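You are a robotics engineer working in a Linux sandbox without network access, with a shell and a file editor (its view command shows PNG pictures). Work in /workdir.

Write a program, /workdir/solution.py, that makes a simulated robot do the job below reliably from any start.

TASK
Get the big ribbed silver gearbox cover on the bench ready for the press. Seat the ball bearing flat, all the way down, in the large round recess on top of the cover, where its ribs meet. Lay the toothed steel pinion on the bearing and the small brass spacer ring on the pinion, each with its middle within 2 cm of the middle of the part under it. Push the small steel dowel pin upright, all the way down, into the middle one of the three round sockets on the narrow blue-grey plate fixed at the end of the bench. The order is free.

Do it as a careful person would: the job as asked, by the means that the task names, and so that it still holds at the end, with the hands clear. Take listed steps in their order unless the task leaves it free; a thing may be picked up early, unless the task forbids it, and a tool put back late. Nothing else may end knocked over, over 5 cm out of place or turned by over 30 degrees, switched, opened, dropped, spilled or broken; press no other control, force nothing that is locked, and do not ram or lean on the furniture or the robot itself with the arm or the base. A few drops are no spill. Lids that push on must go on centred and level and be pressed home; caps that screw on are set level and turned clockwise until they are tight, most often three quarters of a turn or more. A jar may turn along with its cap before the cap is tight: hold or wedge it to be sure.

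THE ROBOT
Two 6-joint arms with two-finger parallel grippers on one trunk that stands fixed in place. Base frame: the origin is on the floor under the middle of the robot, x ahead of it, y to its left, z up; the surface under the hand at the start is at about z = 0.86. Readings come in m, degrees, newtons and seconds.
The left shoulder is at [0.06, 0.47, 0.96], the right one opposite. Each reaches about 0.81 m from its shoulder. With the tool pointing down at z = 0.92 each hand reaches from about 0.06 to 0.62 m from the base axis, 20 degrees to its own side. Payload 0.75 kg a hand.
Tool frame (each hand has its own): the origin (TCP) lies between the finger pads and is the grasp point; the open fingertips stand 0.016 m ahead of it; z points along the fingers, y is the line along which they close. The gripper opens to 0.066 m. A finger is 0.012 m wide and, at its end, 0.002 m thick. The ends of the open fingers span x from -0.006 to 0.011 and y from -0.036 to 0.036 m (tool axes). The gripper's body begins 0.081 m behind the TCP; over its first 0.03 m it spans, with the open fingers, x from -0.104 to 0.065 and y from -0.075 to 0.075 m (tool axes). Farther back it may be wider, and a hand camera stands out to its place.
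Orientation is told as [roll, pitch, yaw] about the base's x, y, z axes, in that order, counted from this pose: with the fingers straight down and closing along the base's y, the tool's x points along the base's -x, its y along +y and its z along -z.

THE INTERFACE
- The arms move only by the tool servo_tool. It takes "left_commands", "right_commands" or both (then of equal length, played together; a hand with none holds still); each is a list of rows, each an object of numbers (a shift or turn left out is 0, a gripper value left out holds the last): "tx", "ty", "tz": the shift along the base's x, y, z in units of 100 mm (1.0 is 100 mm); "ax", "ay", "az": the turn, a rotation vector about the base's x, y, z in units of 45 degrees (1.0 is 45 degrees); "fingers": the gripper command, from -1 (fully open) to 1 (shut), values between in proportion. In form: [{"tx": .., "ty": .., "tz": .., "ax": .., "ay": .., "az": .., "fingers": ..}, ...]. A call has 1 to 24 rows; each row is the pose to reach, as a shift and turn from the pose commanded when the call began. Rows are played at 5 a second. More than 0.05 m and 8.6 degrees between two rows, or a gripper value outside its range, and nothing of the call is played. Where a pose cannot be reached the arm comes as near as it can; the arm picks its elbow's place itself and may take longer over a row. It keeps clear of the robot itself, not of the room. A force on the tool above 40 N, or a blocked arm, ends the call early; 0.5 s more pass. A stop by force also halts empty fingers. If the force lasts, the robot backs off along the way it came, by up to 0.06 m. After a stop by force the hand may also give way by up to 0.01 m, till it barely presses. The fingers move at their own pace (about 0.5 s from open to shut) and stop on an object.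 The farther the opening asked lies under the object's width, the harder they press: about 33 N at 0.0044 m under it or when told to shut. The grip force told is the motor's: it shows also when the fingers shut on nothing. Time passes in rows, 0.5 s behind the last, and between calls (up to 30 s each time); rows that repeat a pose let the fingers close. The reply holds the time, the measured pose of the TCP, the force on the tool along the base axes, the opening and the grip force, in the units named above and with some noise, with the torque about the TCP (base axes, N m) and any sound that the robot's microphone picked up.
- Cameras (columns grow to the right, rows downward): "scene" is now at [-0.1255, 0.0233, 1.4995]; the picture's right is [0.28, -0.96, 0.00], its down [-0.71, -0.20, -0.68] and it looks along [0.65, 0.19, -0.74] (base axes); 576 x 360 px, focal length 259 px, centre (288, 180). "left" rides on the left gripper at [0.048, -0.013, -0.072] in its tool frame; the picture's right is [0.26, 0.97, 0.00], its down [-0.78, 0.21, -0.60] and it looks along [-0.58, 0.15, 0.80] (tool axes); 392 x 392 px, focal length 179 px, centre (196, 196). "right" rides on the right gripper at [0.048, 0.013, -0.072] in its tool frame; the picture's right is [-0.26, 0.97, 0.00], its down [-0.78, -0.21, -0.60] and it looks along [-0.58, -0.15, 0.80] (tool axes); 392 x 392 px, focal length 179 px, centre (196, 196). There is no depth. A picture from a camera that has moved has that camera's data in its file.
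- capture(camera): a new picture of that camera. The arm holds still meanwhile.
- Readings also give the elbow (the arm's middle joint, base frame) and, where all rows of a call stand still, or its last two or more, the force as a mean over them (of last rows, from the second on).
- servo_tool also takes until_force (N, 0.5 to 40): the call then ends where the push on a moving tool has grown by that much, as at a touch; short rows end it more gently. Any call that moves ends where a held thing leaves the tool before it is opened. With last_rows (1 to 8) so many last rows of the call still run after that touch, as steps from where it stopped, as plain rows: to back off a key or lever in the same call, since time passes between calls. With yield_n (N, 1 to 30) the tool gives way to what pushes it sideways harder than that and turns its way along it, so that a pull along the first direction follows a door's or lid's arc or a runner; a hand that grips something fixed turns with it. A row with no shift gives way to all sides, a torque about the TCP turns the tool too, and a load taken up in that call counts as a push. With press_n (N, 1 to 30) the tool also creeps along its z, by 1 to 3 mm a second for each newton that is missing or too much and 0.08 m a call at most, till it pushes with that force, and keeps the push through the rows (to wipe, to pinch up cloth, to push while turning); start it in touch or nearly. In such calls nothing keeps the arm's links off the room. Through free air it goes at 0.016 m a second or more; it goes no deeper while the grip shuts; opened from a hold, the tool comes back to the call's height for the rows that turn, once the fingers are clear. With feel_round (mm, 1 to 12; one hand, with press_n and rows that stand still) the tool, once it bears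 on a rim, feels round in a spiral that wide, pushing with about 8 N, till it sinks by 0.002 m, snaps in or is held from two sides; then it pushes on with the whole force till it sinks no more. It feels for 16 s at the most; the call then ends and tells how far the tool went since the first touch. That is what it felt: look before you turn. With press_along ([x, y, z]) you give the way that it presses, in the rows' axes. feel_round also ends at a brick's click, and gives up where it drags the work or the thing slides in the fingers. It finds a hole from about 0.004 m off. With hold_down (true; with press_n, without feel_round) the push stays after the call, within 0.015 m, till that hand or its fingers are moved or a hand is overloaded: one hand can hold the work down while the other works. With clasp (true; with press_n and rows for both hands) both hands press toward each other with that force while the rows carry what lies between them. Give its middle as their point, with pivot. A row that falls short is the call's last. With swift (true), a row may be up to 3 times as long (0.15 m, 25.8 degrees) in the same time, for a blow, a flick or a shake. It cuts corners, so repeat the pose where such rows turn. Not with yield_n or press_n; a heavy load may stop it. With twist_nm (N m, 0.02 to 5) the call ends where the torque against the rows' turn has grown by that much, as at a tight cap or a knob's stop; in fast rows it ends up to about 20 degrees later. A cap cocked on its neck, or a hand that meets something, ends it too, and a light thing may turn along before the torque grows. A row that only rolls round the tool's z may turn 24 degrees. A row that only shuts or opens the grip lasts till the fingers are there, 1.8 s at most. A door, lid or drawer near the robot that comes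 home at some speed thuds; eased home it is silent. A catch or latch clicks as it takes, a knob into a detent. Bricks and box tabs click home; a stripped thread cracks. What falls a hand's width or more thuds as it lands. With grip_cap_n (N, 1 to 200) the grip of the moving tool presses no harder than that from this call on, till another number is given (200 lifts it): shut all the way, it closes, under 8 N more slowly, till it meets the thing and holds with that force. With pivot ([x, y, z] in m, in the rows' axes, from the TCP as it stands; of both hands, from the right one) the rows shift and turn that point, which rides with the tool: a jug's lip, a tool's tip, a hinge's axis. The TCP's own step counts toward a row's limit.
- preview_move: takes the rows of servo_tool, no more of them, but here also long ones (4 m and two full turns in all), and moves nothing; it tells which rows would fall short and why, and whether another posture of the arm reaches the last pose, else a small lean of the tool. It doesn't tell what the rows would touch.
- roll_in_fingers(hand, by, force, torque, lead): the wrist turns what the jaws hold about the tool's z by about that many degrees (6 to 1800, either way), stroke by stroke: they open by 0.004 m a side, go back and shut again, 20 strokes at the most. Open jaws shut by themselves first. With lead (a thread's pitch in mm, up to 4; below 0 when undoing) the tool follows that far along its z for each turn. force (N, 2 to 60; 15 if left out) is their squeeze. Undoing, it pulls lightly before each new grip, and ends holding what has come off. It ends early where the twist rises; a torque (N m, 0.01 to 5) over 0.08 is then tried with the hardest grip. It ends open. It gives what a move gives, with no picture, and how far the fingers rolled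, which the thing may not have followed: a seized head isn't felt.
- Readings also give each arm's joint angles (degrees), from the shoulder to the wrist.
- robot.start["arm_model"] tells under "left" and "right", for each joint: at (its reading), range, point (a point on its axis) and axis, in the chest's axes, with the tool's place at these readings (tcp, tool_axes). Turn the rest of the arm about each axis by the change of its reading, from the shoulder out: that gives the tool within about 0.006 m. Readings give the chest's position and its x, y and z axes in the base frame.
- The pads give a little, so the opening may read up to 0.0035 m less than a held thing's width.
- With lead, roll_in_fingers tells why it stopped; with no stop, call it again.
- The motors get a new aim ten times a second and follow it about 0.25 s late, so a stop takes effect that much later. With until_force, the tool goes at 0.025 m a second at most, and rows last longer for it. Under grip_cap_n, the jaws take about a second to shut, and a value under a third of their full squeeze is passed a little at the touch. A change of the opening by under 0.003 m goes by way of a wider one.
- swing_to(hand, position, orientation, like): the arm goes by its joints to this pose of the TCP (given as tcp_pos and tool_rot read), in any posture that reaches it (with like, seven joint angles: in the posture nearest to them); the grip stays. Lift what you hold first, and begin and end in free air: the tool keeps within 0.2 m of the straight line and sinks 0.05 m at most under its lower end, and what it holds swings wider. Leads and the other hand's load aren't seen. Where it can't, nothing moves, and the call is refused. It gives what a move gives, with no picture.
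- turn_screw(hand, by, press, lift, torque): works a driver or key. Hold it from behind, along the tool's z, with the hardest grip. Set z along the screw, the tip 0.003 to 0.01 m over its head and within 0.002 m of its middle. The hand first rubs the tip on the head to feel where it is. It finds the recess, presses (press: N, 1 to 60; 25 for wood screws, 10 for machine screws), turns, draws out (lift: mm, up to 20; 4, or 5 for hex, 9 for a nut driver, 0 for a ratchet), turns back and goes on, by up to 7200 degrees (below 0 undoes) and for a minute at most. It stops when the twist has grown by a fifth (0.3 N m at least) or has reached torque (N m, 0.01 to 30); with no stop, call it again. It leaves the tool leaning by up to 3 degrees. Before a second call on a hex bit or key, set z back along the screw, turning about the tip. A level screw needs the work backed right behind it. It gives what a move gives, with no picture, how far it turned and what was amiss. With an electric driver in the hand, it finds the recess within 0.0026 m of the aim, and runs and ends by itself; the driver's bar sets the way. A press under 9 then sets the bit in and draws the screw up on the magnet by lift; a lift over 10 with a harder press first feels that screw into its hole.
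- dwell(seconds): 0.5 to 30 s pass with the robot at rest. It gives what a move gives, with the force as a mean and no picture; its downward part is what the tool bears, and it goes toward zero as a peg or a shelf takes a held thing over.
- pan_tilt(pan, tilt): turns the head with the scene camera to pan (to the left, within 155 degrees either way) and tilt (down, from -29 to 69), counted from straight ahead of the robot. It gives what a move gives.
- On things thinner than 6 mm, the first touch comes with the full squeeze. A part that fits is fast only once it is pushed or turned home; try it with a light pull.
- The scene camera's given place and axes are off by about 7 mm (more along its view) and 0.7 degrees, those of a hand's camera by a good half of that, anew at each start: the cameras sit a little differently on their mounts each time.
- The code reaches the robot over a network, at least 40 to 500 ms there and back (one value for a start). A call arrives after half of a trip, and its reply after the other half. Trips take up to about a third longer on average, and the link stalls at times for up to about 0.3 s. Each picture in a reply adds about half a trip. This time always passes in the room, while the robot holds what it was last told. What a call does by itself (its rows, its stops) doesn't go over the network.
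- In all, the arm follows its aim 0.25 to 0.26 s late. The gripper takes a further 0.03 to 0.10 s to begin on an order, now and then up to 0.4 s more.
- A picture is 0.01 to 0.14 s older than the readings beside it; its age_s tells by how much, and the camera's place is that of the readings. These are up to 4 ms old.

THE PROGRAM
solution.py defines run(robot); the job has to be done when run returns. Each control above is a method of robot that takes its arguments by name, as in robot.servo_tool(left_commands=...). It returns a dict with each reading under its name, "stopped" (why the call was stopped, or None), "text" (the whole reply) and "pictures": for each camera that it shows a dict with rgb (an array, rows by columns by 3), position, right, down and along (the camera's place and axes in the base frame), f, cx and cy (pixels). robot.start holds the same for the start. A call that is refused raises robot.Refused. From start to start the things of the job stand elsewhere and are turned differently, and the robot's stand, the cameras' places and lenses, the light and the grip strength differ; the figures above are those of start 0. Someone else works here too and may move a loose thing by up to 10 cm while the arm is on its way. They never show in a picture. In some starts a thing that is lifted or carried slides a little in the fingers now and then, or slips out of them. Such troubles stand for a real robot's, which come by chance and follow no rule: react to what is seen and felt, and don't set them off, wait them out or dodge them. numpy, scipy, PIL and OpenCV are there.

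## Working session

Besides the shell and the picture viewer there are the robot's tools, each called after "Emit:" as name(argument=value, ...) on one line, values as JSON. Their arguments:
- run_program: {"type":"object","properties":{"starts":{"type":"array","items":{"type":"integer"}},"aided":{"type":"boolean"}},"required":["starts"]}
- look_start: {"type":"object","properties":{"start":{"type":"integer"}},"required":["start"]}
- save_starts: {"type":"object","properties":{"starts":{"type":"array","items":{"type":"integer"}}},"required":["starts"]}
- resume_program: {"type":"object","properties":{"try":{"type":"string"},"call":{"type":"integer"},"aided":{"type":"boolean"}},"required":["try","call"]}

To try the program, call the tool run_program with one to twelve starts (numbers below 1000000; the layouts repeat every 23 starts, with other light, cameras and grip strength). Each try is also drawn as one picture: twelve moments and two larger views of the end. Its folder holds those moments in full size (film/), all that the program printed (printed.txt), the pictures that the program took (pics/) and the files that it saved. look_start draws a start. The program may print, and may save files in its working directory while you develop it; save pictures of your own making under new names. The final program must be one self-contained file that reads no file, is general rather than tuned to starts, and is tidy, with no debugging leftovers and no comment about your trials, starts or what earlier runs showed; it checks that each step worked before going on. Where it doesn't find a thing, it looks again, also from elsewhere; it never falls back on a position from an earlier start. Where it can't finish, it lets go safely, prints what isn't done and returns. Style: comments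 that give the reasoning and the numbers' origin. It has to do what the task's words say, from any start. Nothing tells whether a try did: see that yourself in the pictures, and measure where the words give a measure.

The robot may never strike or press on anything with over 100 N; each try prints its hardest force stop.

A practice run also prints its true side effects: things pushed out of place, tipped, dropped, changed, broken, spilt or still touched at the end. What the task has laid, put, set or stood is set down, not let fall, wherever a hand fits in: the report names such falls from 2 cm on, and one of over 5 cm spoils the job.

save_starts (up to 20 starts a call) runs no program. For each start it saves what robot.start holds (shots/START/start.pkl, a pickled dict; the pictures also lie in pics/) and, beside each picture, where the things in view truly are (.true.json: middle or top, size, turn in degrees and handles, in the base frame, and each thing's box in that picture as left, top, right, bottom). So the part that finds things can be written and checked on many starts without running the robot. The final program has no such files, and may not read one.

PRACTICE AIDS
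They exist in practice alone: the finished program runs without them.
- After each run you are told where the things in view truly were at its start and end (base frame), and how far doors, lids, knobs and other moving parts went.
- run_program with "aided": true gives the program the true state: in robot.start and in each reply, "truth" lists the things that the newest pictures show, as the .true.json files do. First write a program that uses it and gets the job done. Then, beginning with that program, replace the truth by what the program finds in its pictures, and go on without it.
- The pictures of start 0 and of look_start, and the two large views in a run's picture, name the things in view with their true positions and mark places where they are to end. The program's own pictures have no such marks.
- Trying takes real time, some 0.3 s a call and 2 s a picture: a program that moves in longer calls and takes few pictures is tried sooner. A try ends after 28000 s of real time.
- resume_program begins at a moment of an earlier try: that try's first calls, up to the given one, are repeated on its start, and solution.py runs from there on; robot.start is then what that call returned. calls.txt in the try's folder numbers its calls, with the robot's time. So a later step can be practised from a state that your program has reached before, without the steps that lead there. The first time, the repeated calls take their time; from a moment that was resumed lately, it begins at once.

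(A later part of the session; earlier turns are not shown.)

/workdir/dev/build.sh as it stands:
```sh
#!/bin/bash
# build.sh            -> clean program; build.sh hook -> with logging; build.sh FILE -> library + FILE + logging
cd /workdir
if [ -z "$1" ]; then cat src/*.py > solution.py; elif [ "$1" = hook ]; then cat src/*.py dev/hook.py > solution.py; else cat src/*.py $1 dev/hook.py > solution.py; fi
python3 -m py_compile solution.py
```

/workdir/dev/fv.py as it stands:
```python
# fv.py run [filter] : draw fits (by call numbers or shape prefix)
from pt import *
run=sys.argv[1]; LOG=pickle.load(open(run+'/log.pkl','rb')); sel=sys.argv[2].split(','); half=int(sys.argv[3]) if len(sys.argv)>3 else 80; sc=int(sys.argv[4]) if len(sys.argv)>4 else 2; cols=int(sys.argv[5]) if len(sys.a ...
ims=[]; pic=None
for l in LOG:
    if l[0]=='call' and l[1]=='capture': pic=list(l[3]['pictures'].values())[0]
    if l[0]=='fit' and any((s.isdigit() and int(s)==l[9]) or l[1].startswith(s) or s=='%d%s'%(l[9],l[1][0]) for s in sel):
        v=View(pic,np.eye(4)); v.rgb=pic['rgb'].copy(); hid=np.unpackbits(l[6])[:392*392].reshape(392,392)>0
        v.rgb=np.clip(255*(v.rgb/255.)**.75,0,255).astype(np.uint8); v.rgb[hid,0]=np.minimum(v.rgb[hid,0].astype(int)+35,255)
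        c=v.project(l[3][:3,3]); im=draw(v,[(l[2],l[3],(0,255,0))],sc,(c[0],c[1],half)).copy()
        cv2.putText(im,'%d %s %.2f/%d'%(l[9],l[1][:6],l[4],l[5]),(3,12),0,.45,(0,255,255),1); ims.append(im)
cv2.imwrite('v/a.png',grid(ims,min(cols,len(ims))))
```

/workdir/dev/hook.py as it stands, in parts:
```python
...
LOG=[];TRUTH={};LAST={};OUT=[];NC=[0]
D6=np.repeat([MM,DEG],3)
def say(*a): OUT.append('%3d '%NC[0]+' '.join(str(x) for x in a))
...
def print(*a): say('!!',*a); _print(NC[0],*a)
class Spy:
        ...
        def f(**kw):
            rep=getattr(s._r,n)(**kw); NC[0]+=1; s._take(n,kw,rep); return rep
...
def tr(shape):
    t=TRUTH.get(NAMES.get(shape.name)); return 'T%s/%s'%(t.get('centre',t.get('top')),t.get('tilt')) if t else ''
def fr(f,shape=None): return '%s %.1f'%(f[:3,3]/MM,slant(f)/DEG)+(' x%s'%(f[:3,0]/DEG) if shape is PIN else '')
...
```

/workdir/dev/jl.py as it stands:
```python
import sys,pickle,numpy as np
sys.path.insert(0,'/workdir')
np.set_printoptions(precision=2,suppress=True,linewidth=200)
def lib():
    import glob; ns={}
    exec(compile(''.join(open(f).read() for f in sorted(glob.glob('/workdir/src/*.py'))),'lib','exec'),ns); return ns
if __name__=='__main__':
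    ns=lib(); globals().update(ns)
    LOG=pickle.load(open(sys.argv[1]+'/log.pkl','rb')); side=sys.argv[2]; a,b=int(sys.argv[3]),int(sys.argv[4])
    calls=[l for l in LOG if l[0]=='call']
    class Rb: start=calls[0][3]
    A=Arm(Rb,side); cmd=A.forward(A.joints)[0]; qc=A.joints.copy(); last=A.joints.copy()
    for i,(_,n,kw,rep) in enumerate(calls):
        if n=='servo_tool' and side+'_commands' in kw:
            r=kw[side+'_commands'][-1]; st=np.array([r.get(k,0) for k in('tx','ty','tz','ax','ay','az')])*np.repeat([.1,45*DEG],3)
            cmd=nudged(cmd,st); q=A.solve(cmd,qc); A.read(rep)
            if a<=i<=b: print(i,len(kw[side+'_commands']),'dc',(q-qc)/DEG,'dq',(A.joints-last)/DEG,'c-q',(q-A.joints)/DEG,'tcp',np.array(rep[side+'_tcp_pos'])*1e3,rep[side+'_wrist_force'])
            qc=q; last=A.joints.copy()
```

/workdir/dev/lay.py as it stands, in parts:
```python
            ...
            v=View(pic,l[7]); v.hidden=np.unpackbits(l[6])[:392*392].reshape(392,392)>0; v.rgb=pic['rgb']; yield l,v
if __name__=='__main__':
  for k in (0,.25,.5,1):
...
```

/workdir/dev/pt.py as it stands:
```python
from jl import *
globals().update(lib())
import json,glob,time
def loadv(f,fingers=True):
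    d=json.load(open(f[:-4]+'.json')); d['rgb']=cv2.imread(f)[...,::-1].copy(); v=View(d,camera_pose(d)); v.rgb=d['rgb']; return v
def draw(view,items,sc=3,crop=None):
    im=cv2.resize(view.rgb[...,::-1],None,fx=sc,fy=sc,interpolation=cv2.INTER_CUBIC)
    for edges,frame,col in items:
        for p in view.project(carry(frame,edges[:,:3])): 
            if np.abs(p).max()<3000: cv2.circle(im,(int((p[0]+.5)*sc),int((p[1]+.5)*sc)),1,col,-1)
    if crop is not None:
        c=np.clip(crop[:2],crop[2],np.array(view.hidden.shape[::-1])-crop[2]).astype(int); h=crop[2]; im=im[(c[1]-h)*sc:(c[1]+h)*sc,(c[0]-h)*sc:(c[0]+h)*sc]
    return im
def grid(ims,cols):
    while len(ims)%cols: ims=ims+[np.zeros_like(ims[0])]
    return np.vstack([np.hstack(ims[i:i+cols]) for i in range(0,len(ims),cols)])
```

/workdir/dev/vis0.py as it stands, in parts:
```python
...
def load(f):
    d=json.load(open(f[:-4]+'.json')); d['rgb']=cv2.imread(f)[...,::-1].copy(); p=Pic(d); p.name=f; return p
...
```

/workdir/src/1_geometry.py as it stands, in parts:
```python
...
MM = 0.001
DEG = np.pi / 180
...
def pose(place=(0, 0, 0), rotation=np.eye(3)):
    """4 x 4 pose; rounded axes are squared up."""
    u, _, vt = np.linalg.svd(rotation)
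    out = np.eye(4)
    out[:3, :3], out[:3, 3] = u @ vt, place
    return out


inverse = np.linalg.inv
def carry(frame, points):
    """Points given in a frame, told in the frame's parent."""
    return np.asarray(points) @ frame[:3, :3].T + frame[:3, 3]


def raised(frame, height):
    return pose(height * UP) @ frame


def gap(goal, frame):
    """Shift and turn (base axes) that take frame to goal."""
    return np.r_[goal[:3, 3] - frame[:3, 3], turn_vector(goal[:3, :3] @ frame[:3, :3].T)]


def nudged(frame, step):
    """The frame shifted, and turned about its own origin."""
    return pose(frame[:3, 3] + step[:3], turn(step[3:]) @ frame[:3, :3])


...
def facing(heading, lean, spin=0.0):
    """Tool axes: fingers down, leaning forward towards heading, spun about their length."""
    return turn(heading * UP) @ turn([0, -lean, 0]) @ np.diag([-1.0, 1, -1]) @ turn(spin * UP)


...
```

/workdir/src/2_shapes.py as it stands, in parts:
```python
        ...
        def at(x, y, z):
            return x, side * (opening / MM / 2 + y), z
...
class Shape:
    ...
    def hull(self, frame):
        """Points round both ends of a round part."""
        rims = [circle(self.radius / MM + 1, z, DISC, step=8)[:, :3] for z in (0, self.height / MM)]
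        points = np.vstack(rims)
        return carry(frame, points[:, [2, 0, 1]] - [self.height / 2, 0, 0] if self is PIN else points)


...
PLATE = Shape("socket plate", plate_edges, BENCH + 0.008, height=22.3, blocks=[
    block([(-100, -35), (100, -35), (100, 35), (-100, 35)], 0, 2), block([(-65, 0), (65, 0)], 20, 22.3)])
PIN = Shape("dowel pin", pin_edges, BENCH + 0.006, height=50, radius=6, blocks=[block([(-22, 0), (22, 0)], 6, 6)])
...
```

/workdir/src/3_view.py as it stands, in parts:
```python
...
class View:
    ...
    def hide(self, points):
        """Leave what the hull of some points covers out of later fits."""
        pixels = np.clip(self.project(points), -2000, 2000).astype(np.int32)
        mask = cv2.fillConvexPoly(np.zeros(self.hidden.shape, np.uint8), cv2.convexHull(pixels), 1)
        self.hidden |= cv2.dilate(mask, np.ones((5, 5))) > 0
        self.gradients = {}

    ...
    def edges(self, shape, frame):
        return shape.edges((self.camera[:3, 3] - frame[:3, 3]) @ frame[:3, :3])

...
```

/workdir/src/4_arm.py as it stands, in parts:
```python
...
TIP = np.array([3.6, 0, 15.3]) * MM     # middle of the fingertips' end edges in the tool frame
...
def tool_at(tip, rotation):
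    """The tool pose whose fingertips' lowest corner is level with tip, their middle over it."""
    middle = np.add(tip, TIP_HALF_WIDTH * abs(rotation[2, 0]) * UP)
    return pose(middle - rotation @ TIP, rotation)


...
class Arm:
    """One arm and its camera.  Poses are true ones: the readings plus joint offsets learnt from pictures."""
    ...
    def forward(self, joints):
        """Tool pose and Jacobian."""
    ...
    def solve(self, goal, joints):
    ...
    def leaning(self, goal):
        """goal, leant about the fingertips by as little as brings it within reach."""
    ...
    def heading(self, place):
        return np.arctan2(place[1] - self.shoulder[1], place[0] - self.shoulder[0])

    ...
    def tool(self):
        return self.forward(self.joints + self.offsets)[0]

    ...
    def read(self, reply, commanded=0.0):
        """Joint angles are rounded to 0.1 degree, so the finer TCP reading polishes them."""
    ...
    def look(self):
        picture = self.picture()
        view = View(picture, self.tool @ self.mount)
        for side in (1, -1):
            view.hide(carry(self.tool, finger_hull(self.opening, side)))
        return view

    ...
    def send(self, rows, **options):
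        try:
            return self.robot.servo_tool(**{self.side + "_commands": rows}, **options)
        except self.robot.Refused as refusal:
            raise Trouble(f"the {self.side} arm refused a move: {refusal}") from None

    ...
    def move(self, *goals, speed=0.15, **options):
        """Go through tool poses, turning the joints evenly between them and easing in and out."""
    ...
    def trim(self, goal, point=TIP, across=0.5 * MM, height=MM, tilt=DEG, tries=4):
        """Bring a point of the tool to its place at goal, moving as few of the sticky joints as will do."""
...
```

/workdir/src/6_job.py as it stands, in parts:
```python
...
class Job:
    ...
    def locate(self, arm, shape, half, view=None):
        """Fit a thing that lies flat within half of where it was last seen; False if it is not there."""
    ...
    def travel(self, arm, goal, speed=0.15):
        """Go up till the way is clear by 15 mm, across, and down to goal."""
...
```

View /workdir/v/a.png

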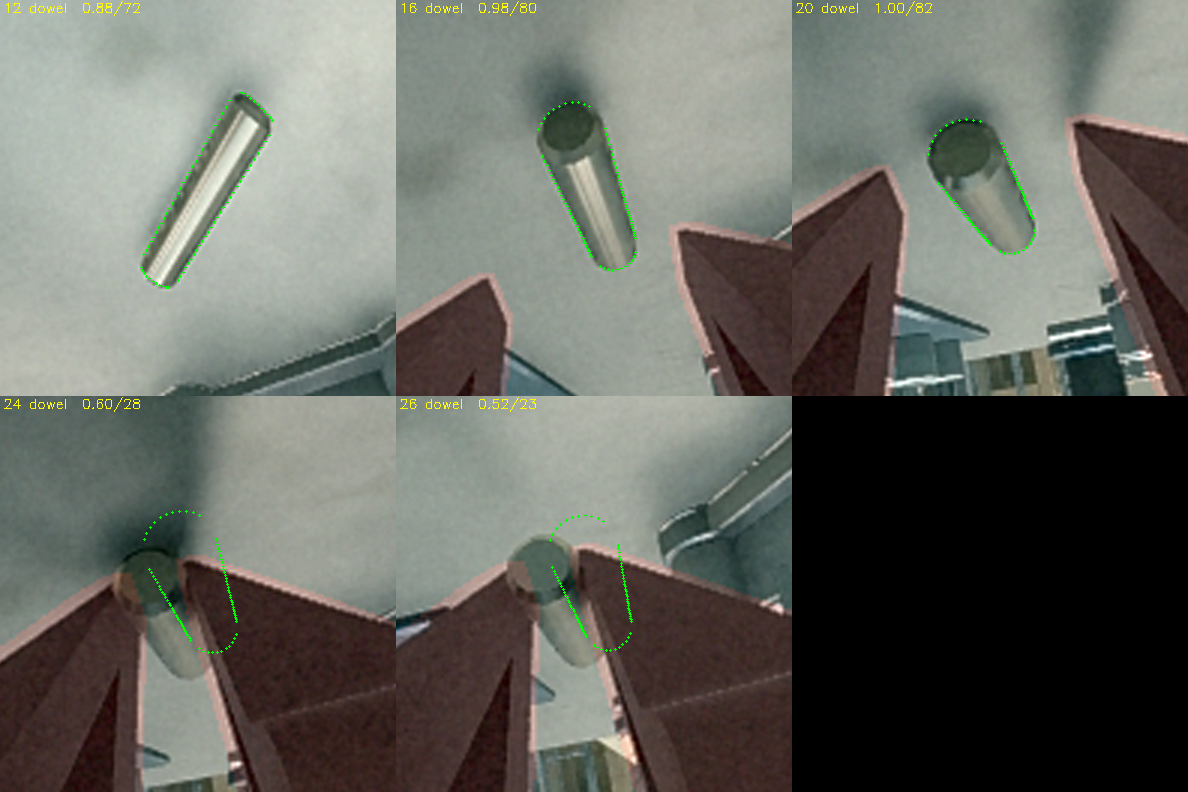

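```bash
cd /workdir && cat > dev/p1.py <<'E'
BASE={PIN:PLATE}
_look=Job.look
def _l(self,arm):
    if arm.load is not PIN: return _look(self,arm)
    h=arm.held; a=h[:3,0]*[1,0,1]; a/=np.linalg.norm(a)
    arm.held=pose(h[:3,3]*[1,0,1],np.c_[a,[0,np.sign(h[1,1]),0],np.cross(a,[0,np.sign(h[1,1]),0])])
    v=arm.look(); f=arm.tool@arm.held
    LOG.append(('fit','dowel held',v.edges(PIN,f).astype(np.float32),inverse(v.camera)@f,0,0,np.packbits(v.hidden),v.camera.copy(),f,NC[0],arm.tool.copy()))
    say('  held',fr(f,PIN),tr(PIN)); v.hide(PIN.hull(f)); return v
Job.look=_l
def _insp(self,arm,shape,e):
    v=arm.look(); f=self.at[PLATE]@e
    LOG.append(('fit','dowel held',v.edges(PIN,f).astype(np.float32),inverse(v.camera)@f,0,0,np.packbits(v.hidden),v.camera.copy(),f,NC[0],arm.tool.copy()))
    self.placed[PIN]=e
    for tip,rot in (([-.02,0,.1],facing(arm.heading(f[:3,3])-15*DEG,50*DEG,np.pi)),([-.0,0,.1],facing(arm.heading(f[:3,3]),20*DEG))):
        self.travel(arm,arm.leaning(tool_at(self.at[PLATE][:3,3]+tip,rot))); v=arm.look(); self.locate(arm,PLATE,.01); f=self.at[PLATE]@e
        LOG.append(('fit','dowel held',v.edges(PIN,f).astype(np.float32),inverse(v.camera)@f,0,0,np.packbits(v.hidden),v.camera.copy(),f,NC[0],arm.tool.copy()))
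Job.inspect=_insp
E
dev/build.sh dev/p1.py
```

```text
(no output)
```

Emit:
run_program(starts=[7,0], aided=true)

```text
start 7: the program ran to its end; ended at 195 s after 89 calls; force stops 0; side effects: none; picture: runs/017_start7/film.png
truly, at the start (base frame, m): ball bearing middle [0.291, 0.13, 0.868], turned -8.0 degrees; cover bearing seat top [0.52, 0.17, 0.911], turned -44.0 degrees; steel pinion middle [0.274, 0.264, 0.871], turned 34.0 degrees; twelve millimetre brass spacer middle [0.246, -0.074, 0.866], turned 150.0 degrees; dowel pin middle [0.395, -0.11, 0.866], turned -90.0 degrees; middle dowel socket top [0.58, -0.2, 0.868], turned -90.0 degrees; gearbox cover middle [0.525, 0.121, 0.895], turned -90.0 degrees; upper bench drawer middle [0.389, 0.097, 0.713], slid to 0.0 (shut 0.0, open 0.38)
truly, at the end (base frame, m): ball bearing middle [0.291, 0.13, 0.868], turned -8.0 degrees; cover bearing seat top [0.52, 0.17, 0.911], turned -44.0 degrees; steel pinion middle [0.274, 0.264, 0.871], turned 34.0 degrees; twelve millimetre brass spacer middle [0.246, -0.074, 0.866], turned 150.0 degrees; dowel pin middle [0.58, -0.201, 0.893], turned -95.0 degrees; middle dowel socket top [0.58, -0.2, 0.868], turned -90.0 degrees; sponge middle [0.4, 0.5, 0.876]; gauge plunger middle [0.7, 0.53, 1.006], slid to -0.0 (shut 0.0, open 0.035)
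truly, parts that move: upper bench drawer slides from 0 (shut) to 380 (open) mm: 0 at the start, 0 to 0 on the way, 0 at the end; gauge plunger slides from 0 (shut) to 35 (open) mm: -0 at the start, -0 to -0 on the way, -0 at the end; lower bench drawer slides from 0 (shut) to 380 (open) mm: 0 at the start, 0 to 0 on the way, 0 at the end
16 the dowel pin is not where it was
calls 89 t 195 cpu 22

start 0: the program ran to its end; ended at 162 s after 80 calls; force stops 0; side effects: dowel on the floor; picture: runs/017_start0/film.png
truly, at the start (base frame, m): ball bearing middle [0.365, 0.076, 0.868], turned -93.0 degrees; cover bearing seat top [0.57, 0.22, 0.911], turned -44.0 degrees; steel pinion middle [0.34, 0.35, 0.871], turned 103.0 degrees; twelve millimetre brass spacer middle [0.277, -0.049, 0.866], turned 42.0 degrees; dowel pin middle [0.445, -0.06, 0.866], turned -90.0 degrees; middle dowel socket top [0.63, -0.15, 0.868], turned -90.0 degrees; gearbox cover middle [0.575, 0.171, 0.895], turned -90.0 degrees; upper bench drawer middle [0.439, 0.147, 0.713], slid to 0.0 (shut 0.0, open 0.38); sponge middle [0.45, 0.55, 0.876]
truly, at the end (base frame, m): ball bearing middle [0.365, 0.076, 0.868], turned -93.0 degrees; cover bearing seat top [0.57, 0.22, 0.911], turned -44.0 degrees; steel pinion middle [0.34, 0.35, 0.871], turned 103.0 degrees; twelve millimetre brass spacer middle [0.277, -0.049, 0.866], turned 42.0 degrees; dowel pin middle [0.877, -0.035, 0.006], turned 136.0 degrees; middle dowel socket top [0.63, -0.15, 0.868], turned -90.0 degrees; sponge middle [0.45, 0.55, 0.876]
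truly, parts that move: upper bench drawer slides from 0 (shut) to 380 (open) mm: 0 at the start, 0 to 0 on the way, 0 at the end; lower bench drawer slides from 0 (shut) to 380 (open) mm: 0 at the start, 0 to 0 on the way, 0 at the end
calls 80 t 162 cpu 11
```

```bash
cd /workdir && tail -n +6 runs/017_start7/trace.txt | cut -c1-170 | grep -v "fit socket"; echo; tail -n +6 runs/017_start0/trace.txt | cut -c1-170| grep -v "fit socket";  python3 dev/fv.py runs/017_start0 "dowel held" 66 2 6; cp v/a.png v/b.png; python3 dev/fv.py runs/017_start7 "dowel held" 66 2 6; python3 -c "
import cv2,numpy as np; cv2.imwrite('v/a.png',np.vstack([cv2.imread('v/a.png'),cv2.imread('v/b.png')]))"
```

```text
 10 anchor right [ 0.  -0.6  0.7  2.3  0.1 -4.2] sd [1.5 1.2 1.8 0.5 0.7 1. ]
 12    fit dowel pin 0.87/71 [ 388.1 -107.5  863. ] 0.2 x[57.3 -0.3 -0.1] d [-3.5 -2.5 -3.  -0.1  0.1 -0.3] T[0.395, -0.11, 0.866]/90
 12 grasp dowel pin 0 room 25
 16    fit dowel pin 0.00/0 [ 387.4 -118.3  866. ] 0.0 x[57.1  5.   0. ] d [ -1.  -11.2   0.    0.   -0.    5.3] T[0.331, -0.055, 0.866]/90
 16 !! the dowel pin is not where it was
 23 survey cover [526. 175.] socket [ 580. -190.] ball b [298. 136.] pinion [282. 270.] spacer [248. -64.] dowel  [334. -46.]
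 29 anchor right [ 0.  -0.6  0.8  2.7  0.1 -5. ] sd [1.5 1.1 1.6 0.4 0.6 0.7]
 31    fit dowel pin 0.94/77 [322.2 -53.8 864.4] 0.1 x[-56.3  10.4   0. ] d [-4.2 -4.3 -1.6 -0.1  0.1  4.5] T[0.331, -0.055, 0.866]/90
 31 grasp dowel pin 1 room 13
 36    fit dowel pin 0.90/74 [326.8 -53.9 864.4] 0.1 x[-56.4  10.3  -0. ] d [ 4.4 -0.4 -1.6 -0.1 -0.   0.2] T[0.331, -0.055, 0.866]/90
 39    fit dowel pin 0.95/78 [324.9 -54.5 866.5] 0.2 x[-56.4  10.1  -0.2] d [-1.6  0.4  0.5  0.  -0.2  0.1] T[0.331, -0.055, 0.866]/90
 43    grip w 10.5 tip [312.  -52.2 865.2]
 44   held [324.5 -54.8 866.9] 0.1 x[ 56.3 -10.5   0.1] T[0.331, -0.055, 0.866]/90
 46   held [324.3 -52.6 903.4] 0.5 x[ 56.3 -10.4  -0. ] T[0.331, -0.053, 0.903]/90
 51   held [ 571.3 -194.5  931.8] 90.0 x[  0.1  -0.2 -57.3] T[0.582, -0.203, 0.931]/0
 51      rel [ 1.3 -3.2 35.7] [0.2 0.6] w 10.6 F [1.4, 0.9, -1.5]
 56   held [ 568.5 -192.   922.2] 89.4 x[ -0.6  -0.1 -57.3] T[0.581, -0.199, 0.924]/1
 56      rel [ 0.8  1.4 29. ] [0.6 0.1] w 10.6 F [-1.9, -1.6, -2.8]
 61   held [ 569.7 -194.2  920.2] 89.2 x[ -0.4  -1.8 -57.3] T[0.582, -0.201, 0.922]/2
 61      rel [ 1.5 -1.5 26.9] [0.4 1.8] w 10.6 F [3.0, 2.5, -2.5]
 66   held [ 570.  -193.3  921.1] 89.1 x[ -0.8  -0.5 -57.3] T[0.582, -0.2, 0.923]/1
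 66      rel [ 1.3 -0.3 28. ] [0.8 0.5] w 10.6 F [-0.1, -2.5, -2.3]
 71   held [ 569.  -192.4  918.1] 88.3 x[ -1.5  -0.9 -57.3] T[0.58, -0.199, 0.92]/2
 71      rel [-0.5  0.2 24.9] [1.6 0.9] w 10.6 F [-2.0, -0.2, -1.1]
 72    sink 12.0 -> 8.9 [-1.8, 0.3, 4.0]
 73   held [ 569.4 -192.8  908.8] 87.8 x[ -1.9  -1.4 -57.2] T[0.581, -0.2, 0.911]/2
 73      rel [-0.1  0.3 15.5] [1.9 1.4] w 10.6 F [-1.8, 0.3, 4.0]
 74    sink 27.5 -> 17.4 [-1.1, -0.1, 8.7]
 75   held [ 569.  -193.4  891.1] 86.4 x[ -3.2  -2.2 -57.2] T[0.58, -0.2, 0.893]/2
 75      rel [-1.7 -1.  -2.2] [3.2 2.3] w 10.6 F [-1.1, -0.1, 8.7]
 87 PLACED dowel pin [-1.7  1.  25.1] 86.9 x[  2.8   2.1 -57.2] T[0.58, -0.201, 0.893]/0

 10 anchor right [ 0.  -0.2  0.5  1.3  1.3  0.8] sd [1.5 1.1 1.8 0.6 0.8 1. ]
 12    fit dowel pin 0.82/67 [437.  -56.8 863.6] 0.1 x[57.3  1.4 -0.1] d [-2.9 -4.1 -2.4 -0.1  0.1  1.4] T[0.445, -0.06, 0.866]/90
 12 grasp dowel pin 0 room 26
 16    fit dowel pin 0.89/73 [440.4 -58.4 864.1] 0.2 x[57.3  0.9 -0.1] d [ 3.2 -1.6 -1.9 -0.1  0.1 -0.4] T[0.445, -0.06, 0.866]/90
 20    fit dowel pin 0.91/75 [439.1 -57.8 867. ] 0.1 x[57.3  0.8 -0.1] d [-1.7  0.6  1.   0.   0.1 -0. ] T[0.445, -0.06, 0.866]/90
 25    grip w 10.4 tip [428.7 -55.3 868.5]
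 26   held [441.5 -55.1 867.6] 0.9 x[57.3  0.1  0.4] T[0.446, -0.059, 0.867]/90
 28   held [443.7 -52.2 900.8] 1.1 x[57.3  0.   0.6] T[0.449, -0.055, 0.9]/90
 33   held [ 621.4 -144.1  928.6] 89.7 x[ -0.2  -0.3 -57.3] T[0.626, -0.149, 0.929]/1
 33      rel [-3.6  1.3 32.4] [0.5 0.3] w 10.4 F [1.6, 2.4, -1.7]
 38   held [ 624.5 -143.5  918.5] 90.1 x[  0.3  -0.7 -57.3] T[0.63, -0.148, 0.921]/1
 38      rel [ 0.4  2.5 24.6] [-0.2  0.6] w 10.4 F [2.3, 2.4, -2.7]
 43   held [ 627.  -142.3  923.2] 90.4 x[  0.4   0.1 -57.3] T[0.632, -0.147, 0.926]/2
 43      rel [ 2.5  3.7 29.9] [-0.3 -0.2] w 10.4 F [0.5, 0.9, -1.4]
 47   held [ 626.4 -143.7  920.1] 89.6 x[ -0.4   0.1 -57.3] T[0.632, -0.148, 0.923]/1
 47      rel [ 1.5  2.2 26.9] [ 0.4 -0.1] w 10.4 F [-3.4, -2.6, -1.1]
 52   held [ 626.9 -142.4  921.2] 89.2 x[ -0.8  -0.3 -57.3] T[0.632, -0.147, 0.924]/0
 52      rel [ 2.3  3.4 28.2] [0.8 0.2] w 10.4 F [-0.6, -2.2, -1.0]
 57   held [ 625.6 -144.1  922.3] 89.7 x[ -0.1  -0.8 -57.3] T[0.631, -0.149, 0.925]/1
 57      rel [ 1.   1.2 29.2] [0.1 0.9] w 10.4 F [-8.7, -7.6, -3.7]
 62    sink 12.0 -> 6.8 [-4.5, -4.9, 4.4]
 63   held [ 625.6 -143.3  913.6] 89.5 x[ -0.3  -0.7 -57.3] T[0.631, -0.148, 0.917]/1
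 63      rel [ 0.7  1.8 20.8] [0.3 0.7] w 10.4 F [-4.5, -4.9, 4.4]
 64    sink 32.8 -> 1.1 [-14.0, -10.6, 13.1]
 65   held [ 627.5 -142.7  913.3] 89.8 x[  0.1  -1.1 -57.3] T[0.632, -0.148, 0.917]/1
 65      rel [ 2.4  2.1 20.7] [-0.1  1.1] w 10.4 F [-14.0, -10.6, 13.1]
 78 PLACED dowel pin [-1.7 -0.  46.1] 89.9 x[ -0.1   1.2 -57.3] T[0.877, -0.035, 0.006]/90
```

View /workdir/v/a.png

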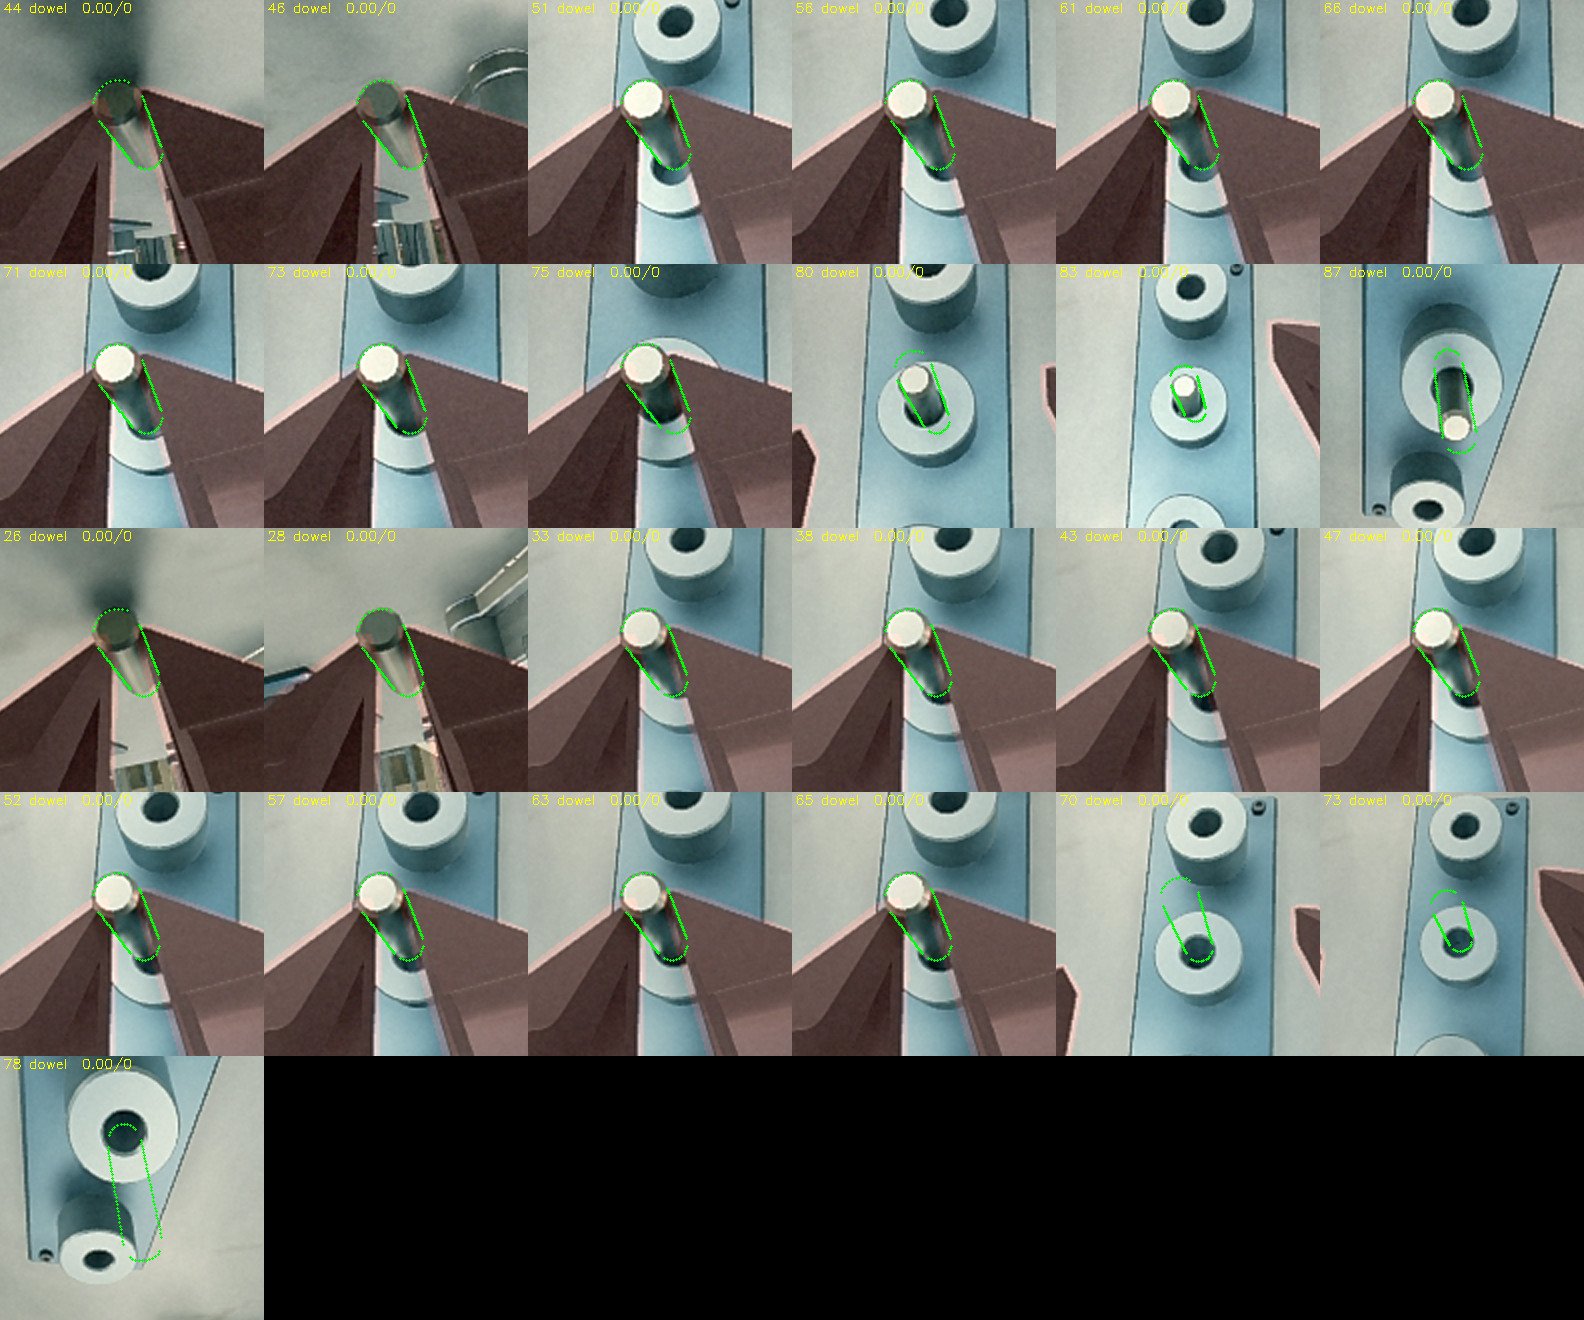

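```bash
cd /workdir && python3 dev/jl.py runs/017_start0 right 33 64 | cut -c1-230; python3 - <<'E'
import pickle
L=pickle.load(open('/workdir/runs/017_start0/log.pkl','rb')); c=[l for l in L if l[0]=='call']; print(c[37][3]['right_joint angles'])
E
```

```text
34 6 dc [ 0.14  1.21 -0.68 -2.89 -0.12  3.45] dq [ 0.    0.55  0.01 -1.6  -0.51  2.2 ] c-q [-0.15 -0.27 -0.21 -2.59 -2.56  2.69] tcp [ 610.5 -145.9  945.9] [-6.7, -6.0, -3.2]
35 6 dc [-0.13  0.43  0.72 -1.93 -0.63  1.61] dq [-0.01  0.69 -0.16 -2.8  -0.28  2.5 ] c-q [-0.27 -0.52  0.67 -1.73 -2.92  1.79] tcp [ 613.4 -146.7  942.4] [8.0, 5.7, 1.3]
36 6 dc [-0.01 -0.2  -0.18  1.65 -0.22 -1.6 ] dq [ 0.   -0.05  0.05  1.49 -0.42 -1.5 ] c-q [-0.28 -0.67  0.45 -1.57 -2.72  1.69] tcp [ 612.2 -144.6  942. ] [5.6, 5.5, -0.3]
37 6 dc [-0.   -0.    0.05 -0.25  0.01 -0.23] dq [-0.03 -0.01 -0.    0.6   0.01 -1.5 ] c-q [-0.25 -0.66  0.5  -2.41 -2.72  2.96] tcp [ 611.9 -144.6  941.6] [2.3, 2.4, -2.7]
39 6 dc [ 0.1   0.04 -0.69  0.26  1.11  0.77] dq [ 0.13 -0.03 -0.19 -0.8   1.29  2.3 ] c-q [-0.28 -0.6  -0.   -1.36 -2.9   1.43] tcp [ 611.9 -147.2  941.8] [-7.9, -7.6, -2.9]
40 6 dc [-0.    0.01  0.5  -0.26 -0.8  -0.27] dq [-0.07 -0.02 -0.57  0.81 -0.88 -1.7 ] c-q [-0.21 -0.56  1.06 -2.42 -2.82  2.86] tcp [ 613.8 -143.4  947.1] [5.8, 7.9, 1.5]
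41 6 dc [-0.07 -0.03 -0.56  0.93  0.69 -0.62] dq [-0.03  0.    0.1   0.8   0.8  -0.2 ] c-q [-0.25 -0.59  0.4  -2.29 -2.93  2.44] tcp [ 612.5 -145.8  944.3] [-10.2, -7.3, -1.7]
42 6 dc [-0.03  0.01  0.09 -0.01 -0.28 -0.59] dq [ 0.01  0.03 -0.22 -0.3  -0.62 -0.2 ] c-q [-0.29 -0.61  0.71 -1.99 -2.6   2.05] tcp [ 613.9 -143.5  946.9] [0.5, 0.9, -1.4]
44 6 dc [ 0.11  0.35 -0.88  1.13  1.53 -1.07] dq [-0.02 -0.04  0.    0.8   1.81 -0.6 ] c-q [-0.15 -0.23 -0.17 -1.66 -2.88  1.58] tcp [ 612.1 -148.6  943.6] [-9.1, -8.8, -0.6]
45 6 dc [-0.12 -0.2   0.67 -0.36 -1.29  0.1 ] dq [ 0.12  0.37 -0.3  -0.6  -1.2   0.3 ] c-q [-0.4  -0.8   0.8  -1.43 -2.96  1.39] tcp [ 613.6 -143.6  944.3] [5.0, 4.4, -0.3]
46 6 dc [ 0.13 -0.   -0.3  -0.    0.43  0.92] dq [-0.01  0.01 -0.1   0.4   0.7   0.5 ] c-q [-0.26 -0.81  0.6  -1.83 -3.23  1.8 ] tcp [ 613.2 -145.3  943.4] [-3.4, -2.6, -1.1]
48 6 dc [ 0.09  0.34 -0.83  1.12  0.82 -0.92] dq [ 0.01 -0.04 -0.51  1.2   0.28 -1.1 ] c-q [-0.18 -0.43  0.29 -1.91 -2.69  1.98] tcp [ 613.7 -143.8  946. ] [-11.0, -8.4, -2.1]
49 6 dc [-0.09 -0.39  0.23 -0.35  0.26 -0.24] dq [ 0.05  0.01 -0.34 -0.7   0.64 -0.1 ] c-q [-0.32 -0.83  0.85 -1.55 -3.07  1.85] tcp [ 614.6 -145.1  947.9] [-0.4, -0.2, -1.8]
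50 6 dc [ 0.05  0.27 -0.33  0.57 -0.01 -0.3 ] dq [-0.01  0.29 -0.12  0.5   0.09  0.  ] c-q [-0.27 -0.85  0.65 -1.48 -3.18  1.55] tcp [ 614.5 -144.8  944.9] [-9.4, -7.0, -0.6]
51 6 dc [-0.01  0.   -0.12  0.37  0.09 -0.82] dq [-0.01 -0.03 -0.03  0.51 -0.33 -0.8 ] c-q [-0.26 -0.82  0.55 -1.61 -2.76  1.53] tcp [ 614.4 -143.4  945.6] [-0.6, -2.2, -1.0]
53 6 dc [ 0.07  0.29 -0.67  0.91  1.06 -0.45] dq [ 0.02  0.02 -0.97  1.29  1.63 -0.8 ] c-q [-0.2  -0.56  0.85 -2.   -3.33  1.88] tcp [ 615.  -144.8  948.5] [-9.5, -7.5, -0.6]
54 6 dc [-0.09 -0.76  2.12 -4.18 -2.87  2.96] dq [ 0.03 -0.02  2.19 -4.6  -3.31  3.2 ] c-q [-0.32 -1.3   0.77 -1.58 -2.89  1.64] tcp [ 614.1 -143.2  942.3] [11.1, 9.6, -1.9]
55 6 dc [ 0.04 -0.37  0.01  1.15  0.79 -0.16] dq [-0.06 -0.59  0.01  1.9   0.9  -0.9 ] c-q [-0.22 -1.08  0.78 -2.33 -3.    2.38] tcp [ 612.3 -145.1  945.7] [-0.7, -1.1, -4.8]
56 6 dc [-0.07  0.21  0.   -0.59 -0.19 -0.58] dq [ 0.   -0.03 -0.04 -0.1  -0.01 -1.1 ] c-q [-0.29 -0.84  0.82 -2.82 -3.18  2.91] tcp [ 612.6 -145.   946.5] [-8.7, -7.6, -3.7]
58 6 dc [ 0.08  0.48 -0.67  0.31  0.77  1.16] dq [ 0.09  0.5  -0.09 -1.2   0.51  2.7 ] c-q [-0.29 -0.86  0.24 -1.31 -2.92  1.37] tcp [ 613.1 -146.4  941.9] [-8.2, -7.4, -3.9]
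59 6 dc [ 0.   -0.18  0.56 -1.13 -0.37 -0.64] dq [ 0.02 -0.04 -0.36 -0.59 -0.29 -1.2 ] c-q [-0.31 -0.99  1.16 -1.85 -3.    1.93] tcp [ 614.9 -144.9  946. ] [4.0, 2.4, -1.5]
60 6 dc [ 0.02 -0.01 -0.34  1.74  0.3  -0.16] dq [ 0.01 -0.01  0.3   2.2   0.4  -0.4 ] c-q [-0.3  -0.99  0.53 -2.31 -3.1   2.17] tcp [ 611.5 -145.1  941.3] [-3.6, -3.2, -2.1]
61 6 dc [ 0.01 -0.    0.28 -1.5  -0.41  0.83] dq [-0.02 -0.01 -0.03 -2.11 -0.71  1.1 ] c-q [-0.27 -0.98  0.83 -1.7  -2.8   1.9 ] tcp [ 614.2 -144.6  944.7] [0.9, -0.2, -1.6]
62 8 dc [ 0.    2.11  0.14 -0.12 -0.03  0.09] dq [ 0.05  0.37  0.41 -0.   -0.28  0.3 ] c-q [-0.32  0.76  0.56 -1.81 -2.55  1.69] tcp [ 612.5 -144.4  938. ] [-4.5, -4.9, 4.4]
64 14 dc [ 0.    2.46  0.17 -0.14 -0.04  0.12] dq [-0.01  0.33 -0.3  -0.5  -0.1  -0.2 ] c-q [-0.31  2.89  1.02 -1.45 -2.49  2.01] tcp [ 614.  -143.8  937.1] [-14.0, -10.6, 13.1]
[35.2, 33.0, 0.0, 79.4, -41.7, 23.0, -130.9]
```

```bash
cd /workdir && cat > dev/pl.py <<'E'
from pt import *
def calls(run,side):
    LOG=pickle.load(open(run+'/log.pkl','rb')); C=[l for l in LOG if l[0]=='call']
    class Rb: start=C[0][3]
    A=Arm(Rb,side); cmd=A.command.copy(); qc=A.solve(cmd,A.joints); last=A.joints.copy()
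    for i,(_,n,kw,rep) in enumerate(C):
        if n=='servo_tool' and side+'_commands' in kw:
            Q=[qc]
            for r in kw[side+'_commands']:
                st=np.array([r.get(k,0) for k in('tx','ty','tz','ax','ay','az')])*np.repeat([.1,45*DEG],3); c=nudged(cmd,st); q=A.solve(c,Q[-1]); Q.append(q if q is not None else Q[-1])
            cmd=c; qc=Q[-1]; A.read(rep); yield i,np.array(Q),last,A.joints.copy(),rep; last=A.joints.copy()
if __name__=='__main__':
    a,b=int(sys.argv[3]),int(sys.argv[4]); R=[r for r in calls(sys.argv[1],sys.argv[2]) if a<=r[0]<=b]
    for j in range(6):
        print('j',j,'q %.0f'%(R[0][3][j]/DEG))
        for s in (1,-1):
            print('  ',s,' '.join('%.2f(%.1f)'%((Q[-2,j]-q1[j])/DEG,(q1-q0)[j]/DEG) for i,Q,q0,q1,rep in R if (q1-q0)[j]*s>.1*DEG))
E
python3 dev/pl.py runs/017_start0 right 34 61;  python3 dev/pl.py runs/017_start7 right 52 71
```

```text
j 0 q 35
   1 -0.16(0.1) -0.07(0.1)
   -1 
j 1 q 32
   1 0.98(0.6) 0.79(0.7) 0.52(0.4) 0.42(0.3) 0.40(0.5)
   -1 -1.99(-0.6)
j 2 q 79
   1 0.81(2.2) 0.38(0.3)
   -1 -0.54(-0.2) 0.15(-0.2) 0.02(-0.6) 0.09(-0.2) -0.38(-0.3) 0.63(-0.5) 0.10(-0.3) 0.55(-0.1) 1.04(-1.0) -0.02(-0.4)
j 3 q -41
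   1 -1.29(1.5) -2.59(0.6) -2.59(0.8) -2.02(0.8) -1.49(0.8) -1.82(0.4) -1.71(1.2) -1.37(0.5) -1.50(0.5) -1.89(1.3) -2.03(1.9) -2.09(2.2)
   -1 -2.86(-1.6) -1.85(-2.8) -1.45(-0.8) -2.02(-0.3) -1.73(-0.6) -1.81(-0.7) -1.75(-4.6) -3.18(-0.1) -1.58(-1.2) -1.47(-0.6) -1.88(-2.1)
j 4 q 24
   1 -1.62(1.3) -1.68(0.8) -1.62(1.8) -1.97(0.7) -1.43(0.3) -1.81(0.6) -2.06(1.6) -1.71(0.9) -1.66(0.5) -1.84(0.4)
   -1 -1.72(-0.5) -2.06(-0.3) -1.85(-0.4) -1.96(-0.9) -1.74(-0.6) -2.11(-1.2) -1.80(-0.3) -2.03(-3.3) -2.17(-0.3) -1.94(-0.7)
j 5 q -130
   1 3.13(2.2) 2.12(2.5) 1.72(2.3) 1.58(0.3) 2.18(0.5) 2.01(3.2) 1.77(2.7) 2.27(1.1)
   -1 1.42(-1.5) 2.74(-1.5) 2.63(-1.7) 2.17(-0.2) 1.87(-0.2) 1.39(-0.6) 1.76(-1.1) 1.68(-0.1) 1.40(-0.8) 2.35(-0.8) 2.39(-0.9) 3.45(-1.1) 1.55(-1.2) 2.23(-0.4)
j 0 q 34
   1 -0.23(0.2)
   -1 0.06(-0.1)
j 1 q 22
   1 0.62(0.9) 0.49(0.3) 0.32(0.3)
   -1 
j 2 q 97
   1 
   -1 
j 3 q -54
   1 -4.10(0.6) -3.17(0.3) -3.47(0.6) -4.33(1.1) -4.12(1.5) -4.58(3.1) -3.74(2.7) -3.40(1.0)
   -1 -3.72(-1.2) -2.76(-0.6) -3.44(-0.4) -3.69(-1.9) -3.34(-1.4) -3.96(-2.4) -2.67(-0.2) -3.86(-1.4)
j 4 q 20
   1 -1.38(0.6) -1.32(0.7) -0.88(0.3) -1.38(0.3) -1.70(0.3) -1.05(0.3) -1.42(0.3)
   -1 -1.71(-1.0) -1.28(-0.3) -1.38(-0.6) -1.47(-0.4) -1.15(-0.2)
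j 5 q -112
   1 3.67(1.2) 3.66(0.3) 3.88(0.9) 3.73(0.3) 4.40(1.0) 3.03(0.4) 4.24(2.0) 2.65(0.3) 4.20(1.2)
   -1 2.60(-0.1) 3.49(-0.8) 4.60(-1.2) 4.48(-2.5) 3.83(-2.8) 3.25(-1.0)
```

```bash
cd /workdir && cat > dev/p2.py <<'E'
def run(robot):
    np.set_printoptions(precision=2)
    R=Arm(robot,'right'); rng=np.random.default_rng(0); so=np.array([.63,-.15,.94]); h=R.heading(so)
    old=R.drive
    def drive(path,**k):
        q,s=R.joints.copy(),R.slack.copy(); t=R.tip; old(path,**k)
        if len(path)==2: say('plan',(path[-1]-q)/DEG,'err',(R.joints-path[-1])/DEG,'slack',s/DEG,'tip err',np.round((R.tip-carry(R.forward(path[-1])[0],TIP))/MM,1))
    R.drive=drive
    for off in (-15,-35,35,55):
        g=tool_at(so,facing(h+off*DEG,50*DEG,np.pi)); R.move(raised(g,.04)); R.move(g,speed=.08); say('OFF',off,R.joints/DEG)
        for k in range(4):
            t=pose(rng.normal(0,2*MM,3))@g; R.trim(t,across=.5*MM,height=2*MM,tilt=2.5*DEG); say('   left',np.round(gap(t@pose(TIP),R.tool@pose(TIP))/D6,1))
E
dev/build.sh dev/p2.py
```

```text
(no output)
```

Emit:
run_program(starts=[0], aided=true)

```text
start 0: the program ran to its end; ended at 108 s after 48 calls; force stops 0; side effects: none; picture: runs/018_start0/film.png
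truly, at the start (base frame, m): ball bearing middle [0.365, 0.076, 0.868], turned -93.0 degrees; cover bearing seat top [0.57, 0.22, 0.911], turned -44.0 degrees; steel pinion middle [0.34, 0.35, 0.871], turned 103.0 degrees; twelve millimetre brass spacer middle [0.277, -0.049, 0.866], turned 42.0 degrees; dowel pin middle [0.445, -0.06, 0.866], turned -90.0 degrees; middle dowel socket top [0.63, -0.15, 0.868], turned -90.0 degrees; gearbox cover middle [0.575, 0.171, 0.895], turned -90.0 degrees; upper bench drawer middle [0.439, 0.147, 0.713], slid to 0.0 (shut 0.0, open 0.38); sponge middle [0.45, 0.55, 0.876]
truly, at the end (base frame, m): ball bearing middle [0.365, 0.076, 0.868], turned -93.0 degrees; cover bearing seat top [0.57, 0.22, 0.911], turned -44.0 degrees; steel pinion middle [0.34, 0.35, 0.871], turned 103.0 degrees; twelve millimetre brass spacer middle [0.277, -0.049, 0.866], turned 42.0 degrees; dowel pin middle [0.445, -0.06, 0.866], turned -90.0 degrees; middle dowel socket top [0.63, -0.15, 0.868], turned -90.0 degrees; gearbox cover middle [0.575, 0.171, 0.895], turned -90.0 degrees; upper bench drawer middle [0.439, 0.147, 0.713], slid to 0.0 (shut 0.0, open 0.38); sponge middle [0.45, 0.55, 0.876]
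truly, parts that move: upper bench drawer slides from 0 (shut) to 380 (open) mm: 0 at the start, 0 to 0 on the way, 0 at the end
Traceback (most recent call last):
  File "solution.py", line 1110, in run
    try: _run(Spy(robot))
         ~~~~^^^^^^^^^^^^
  File "solution.py", line 1056, in run
    g=tool_at(so,facing(h+off*DEG,50*DEG,np.pi)); R.move(raised(g,.04)); R.move(g,speed=.08); say('OFF',off,R.joints/DEG)
                                                  ~~~~~~^^^^^^^^^^^^^^^
  File "solution.py", line 622, in move
    raise Trouble(f"the {self.side} arm does not reach {np.round(goal[:3, 3], 2)}")
<run_path>.Trouble: the right arm does not reach [ 0.63 -0.16  0.99]

calls 48 t 108 cpu 1
```

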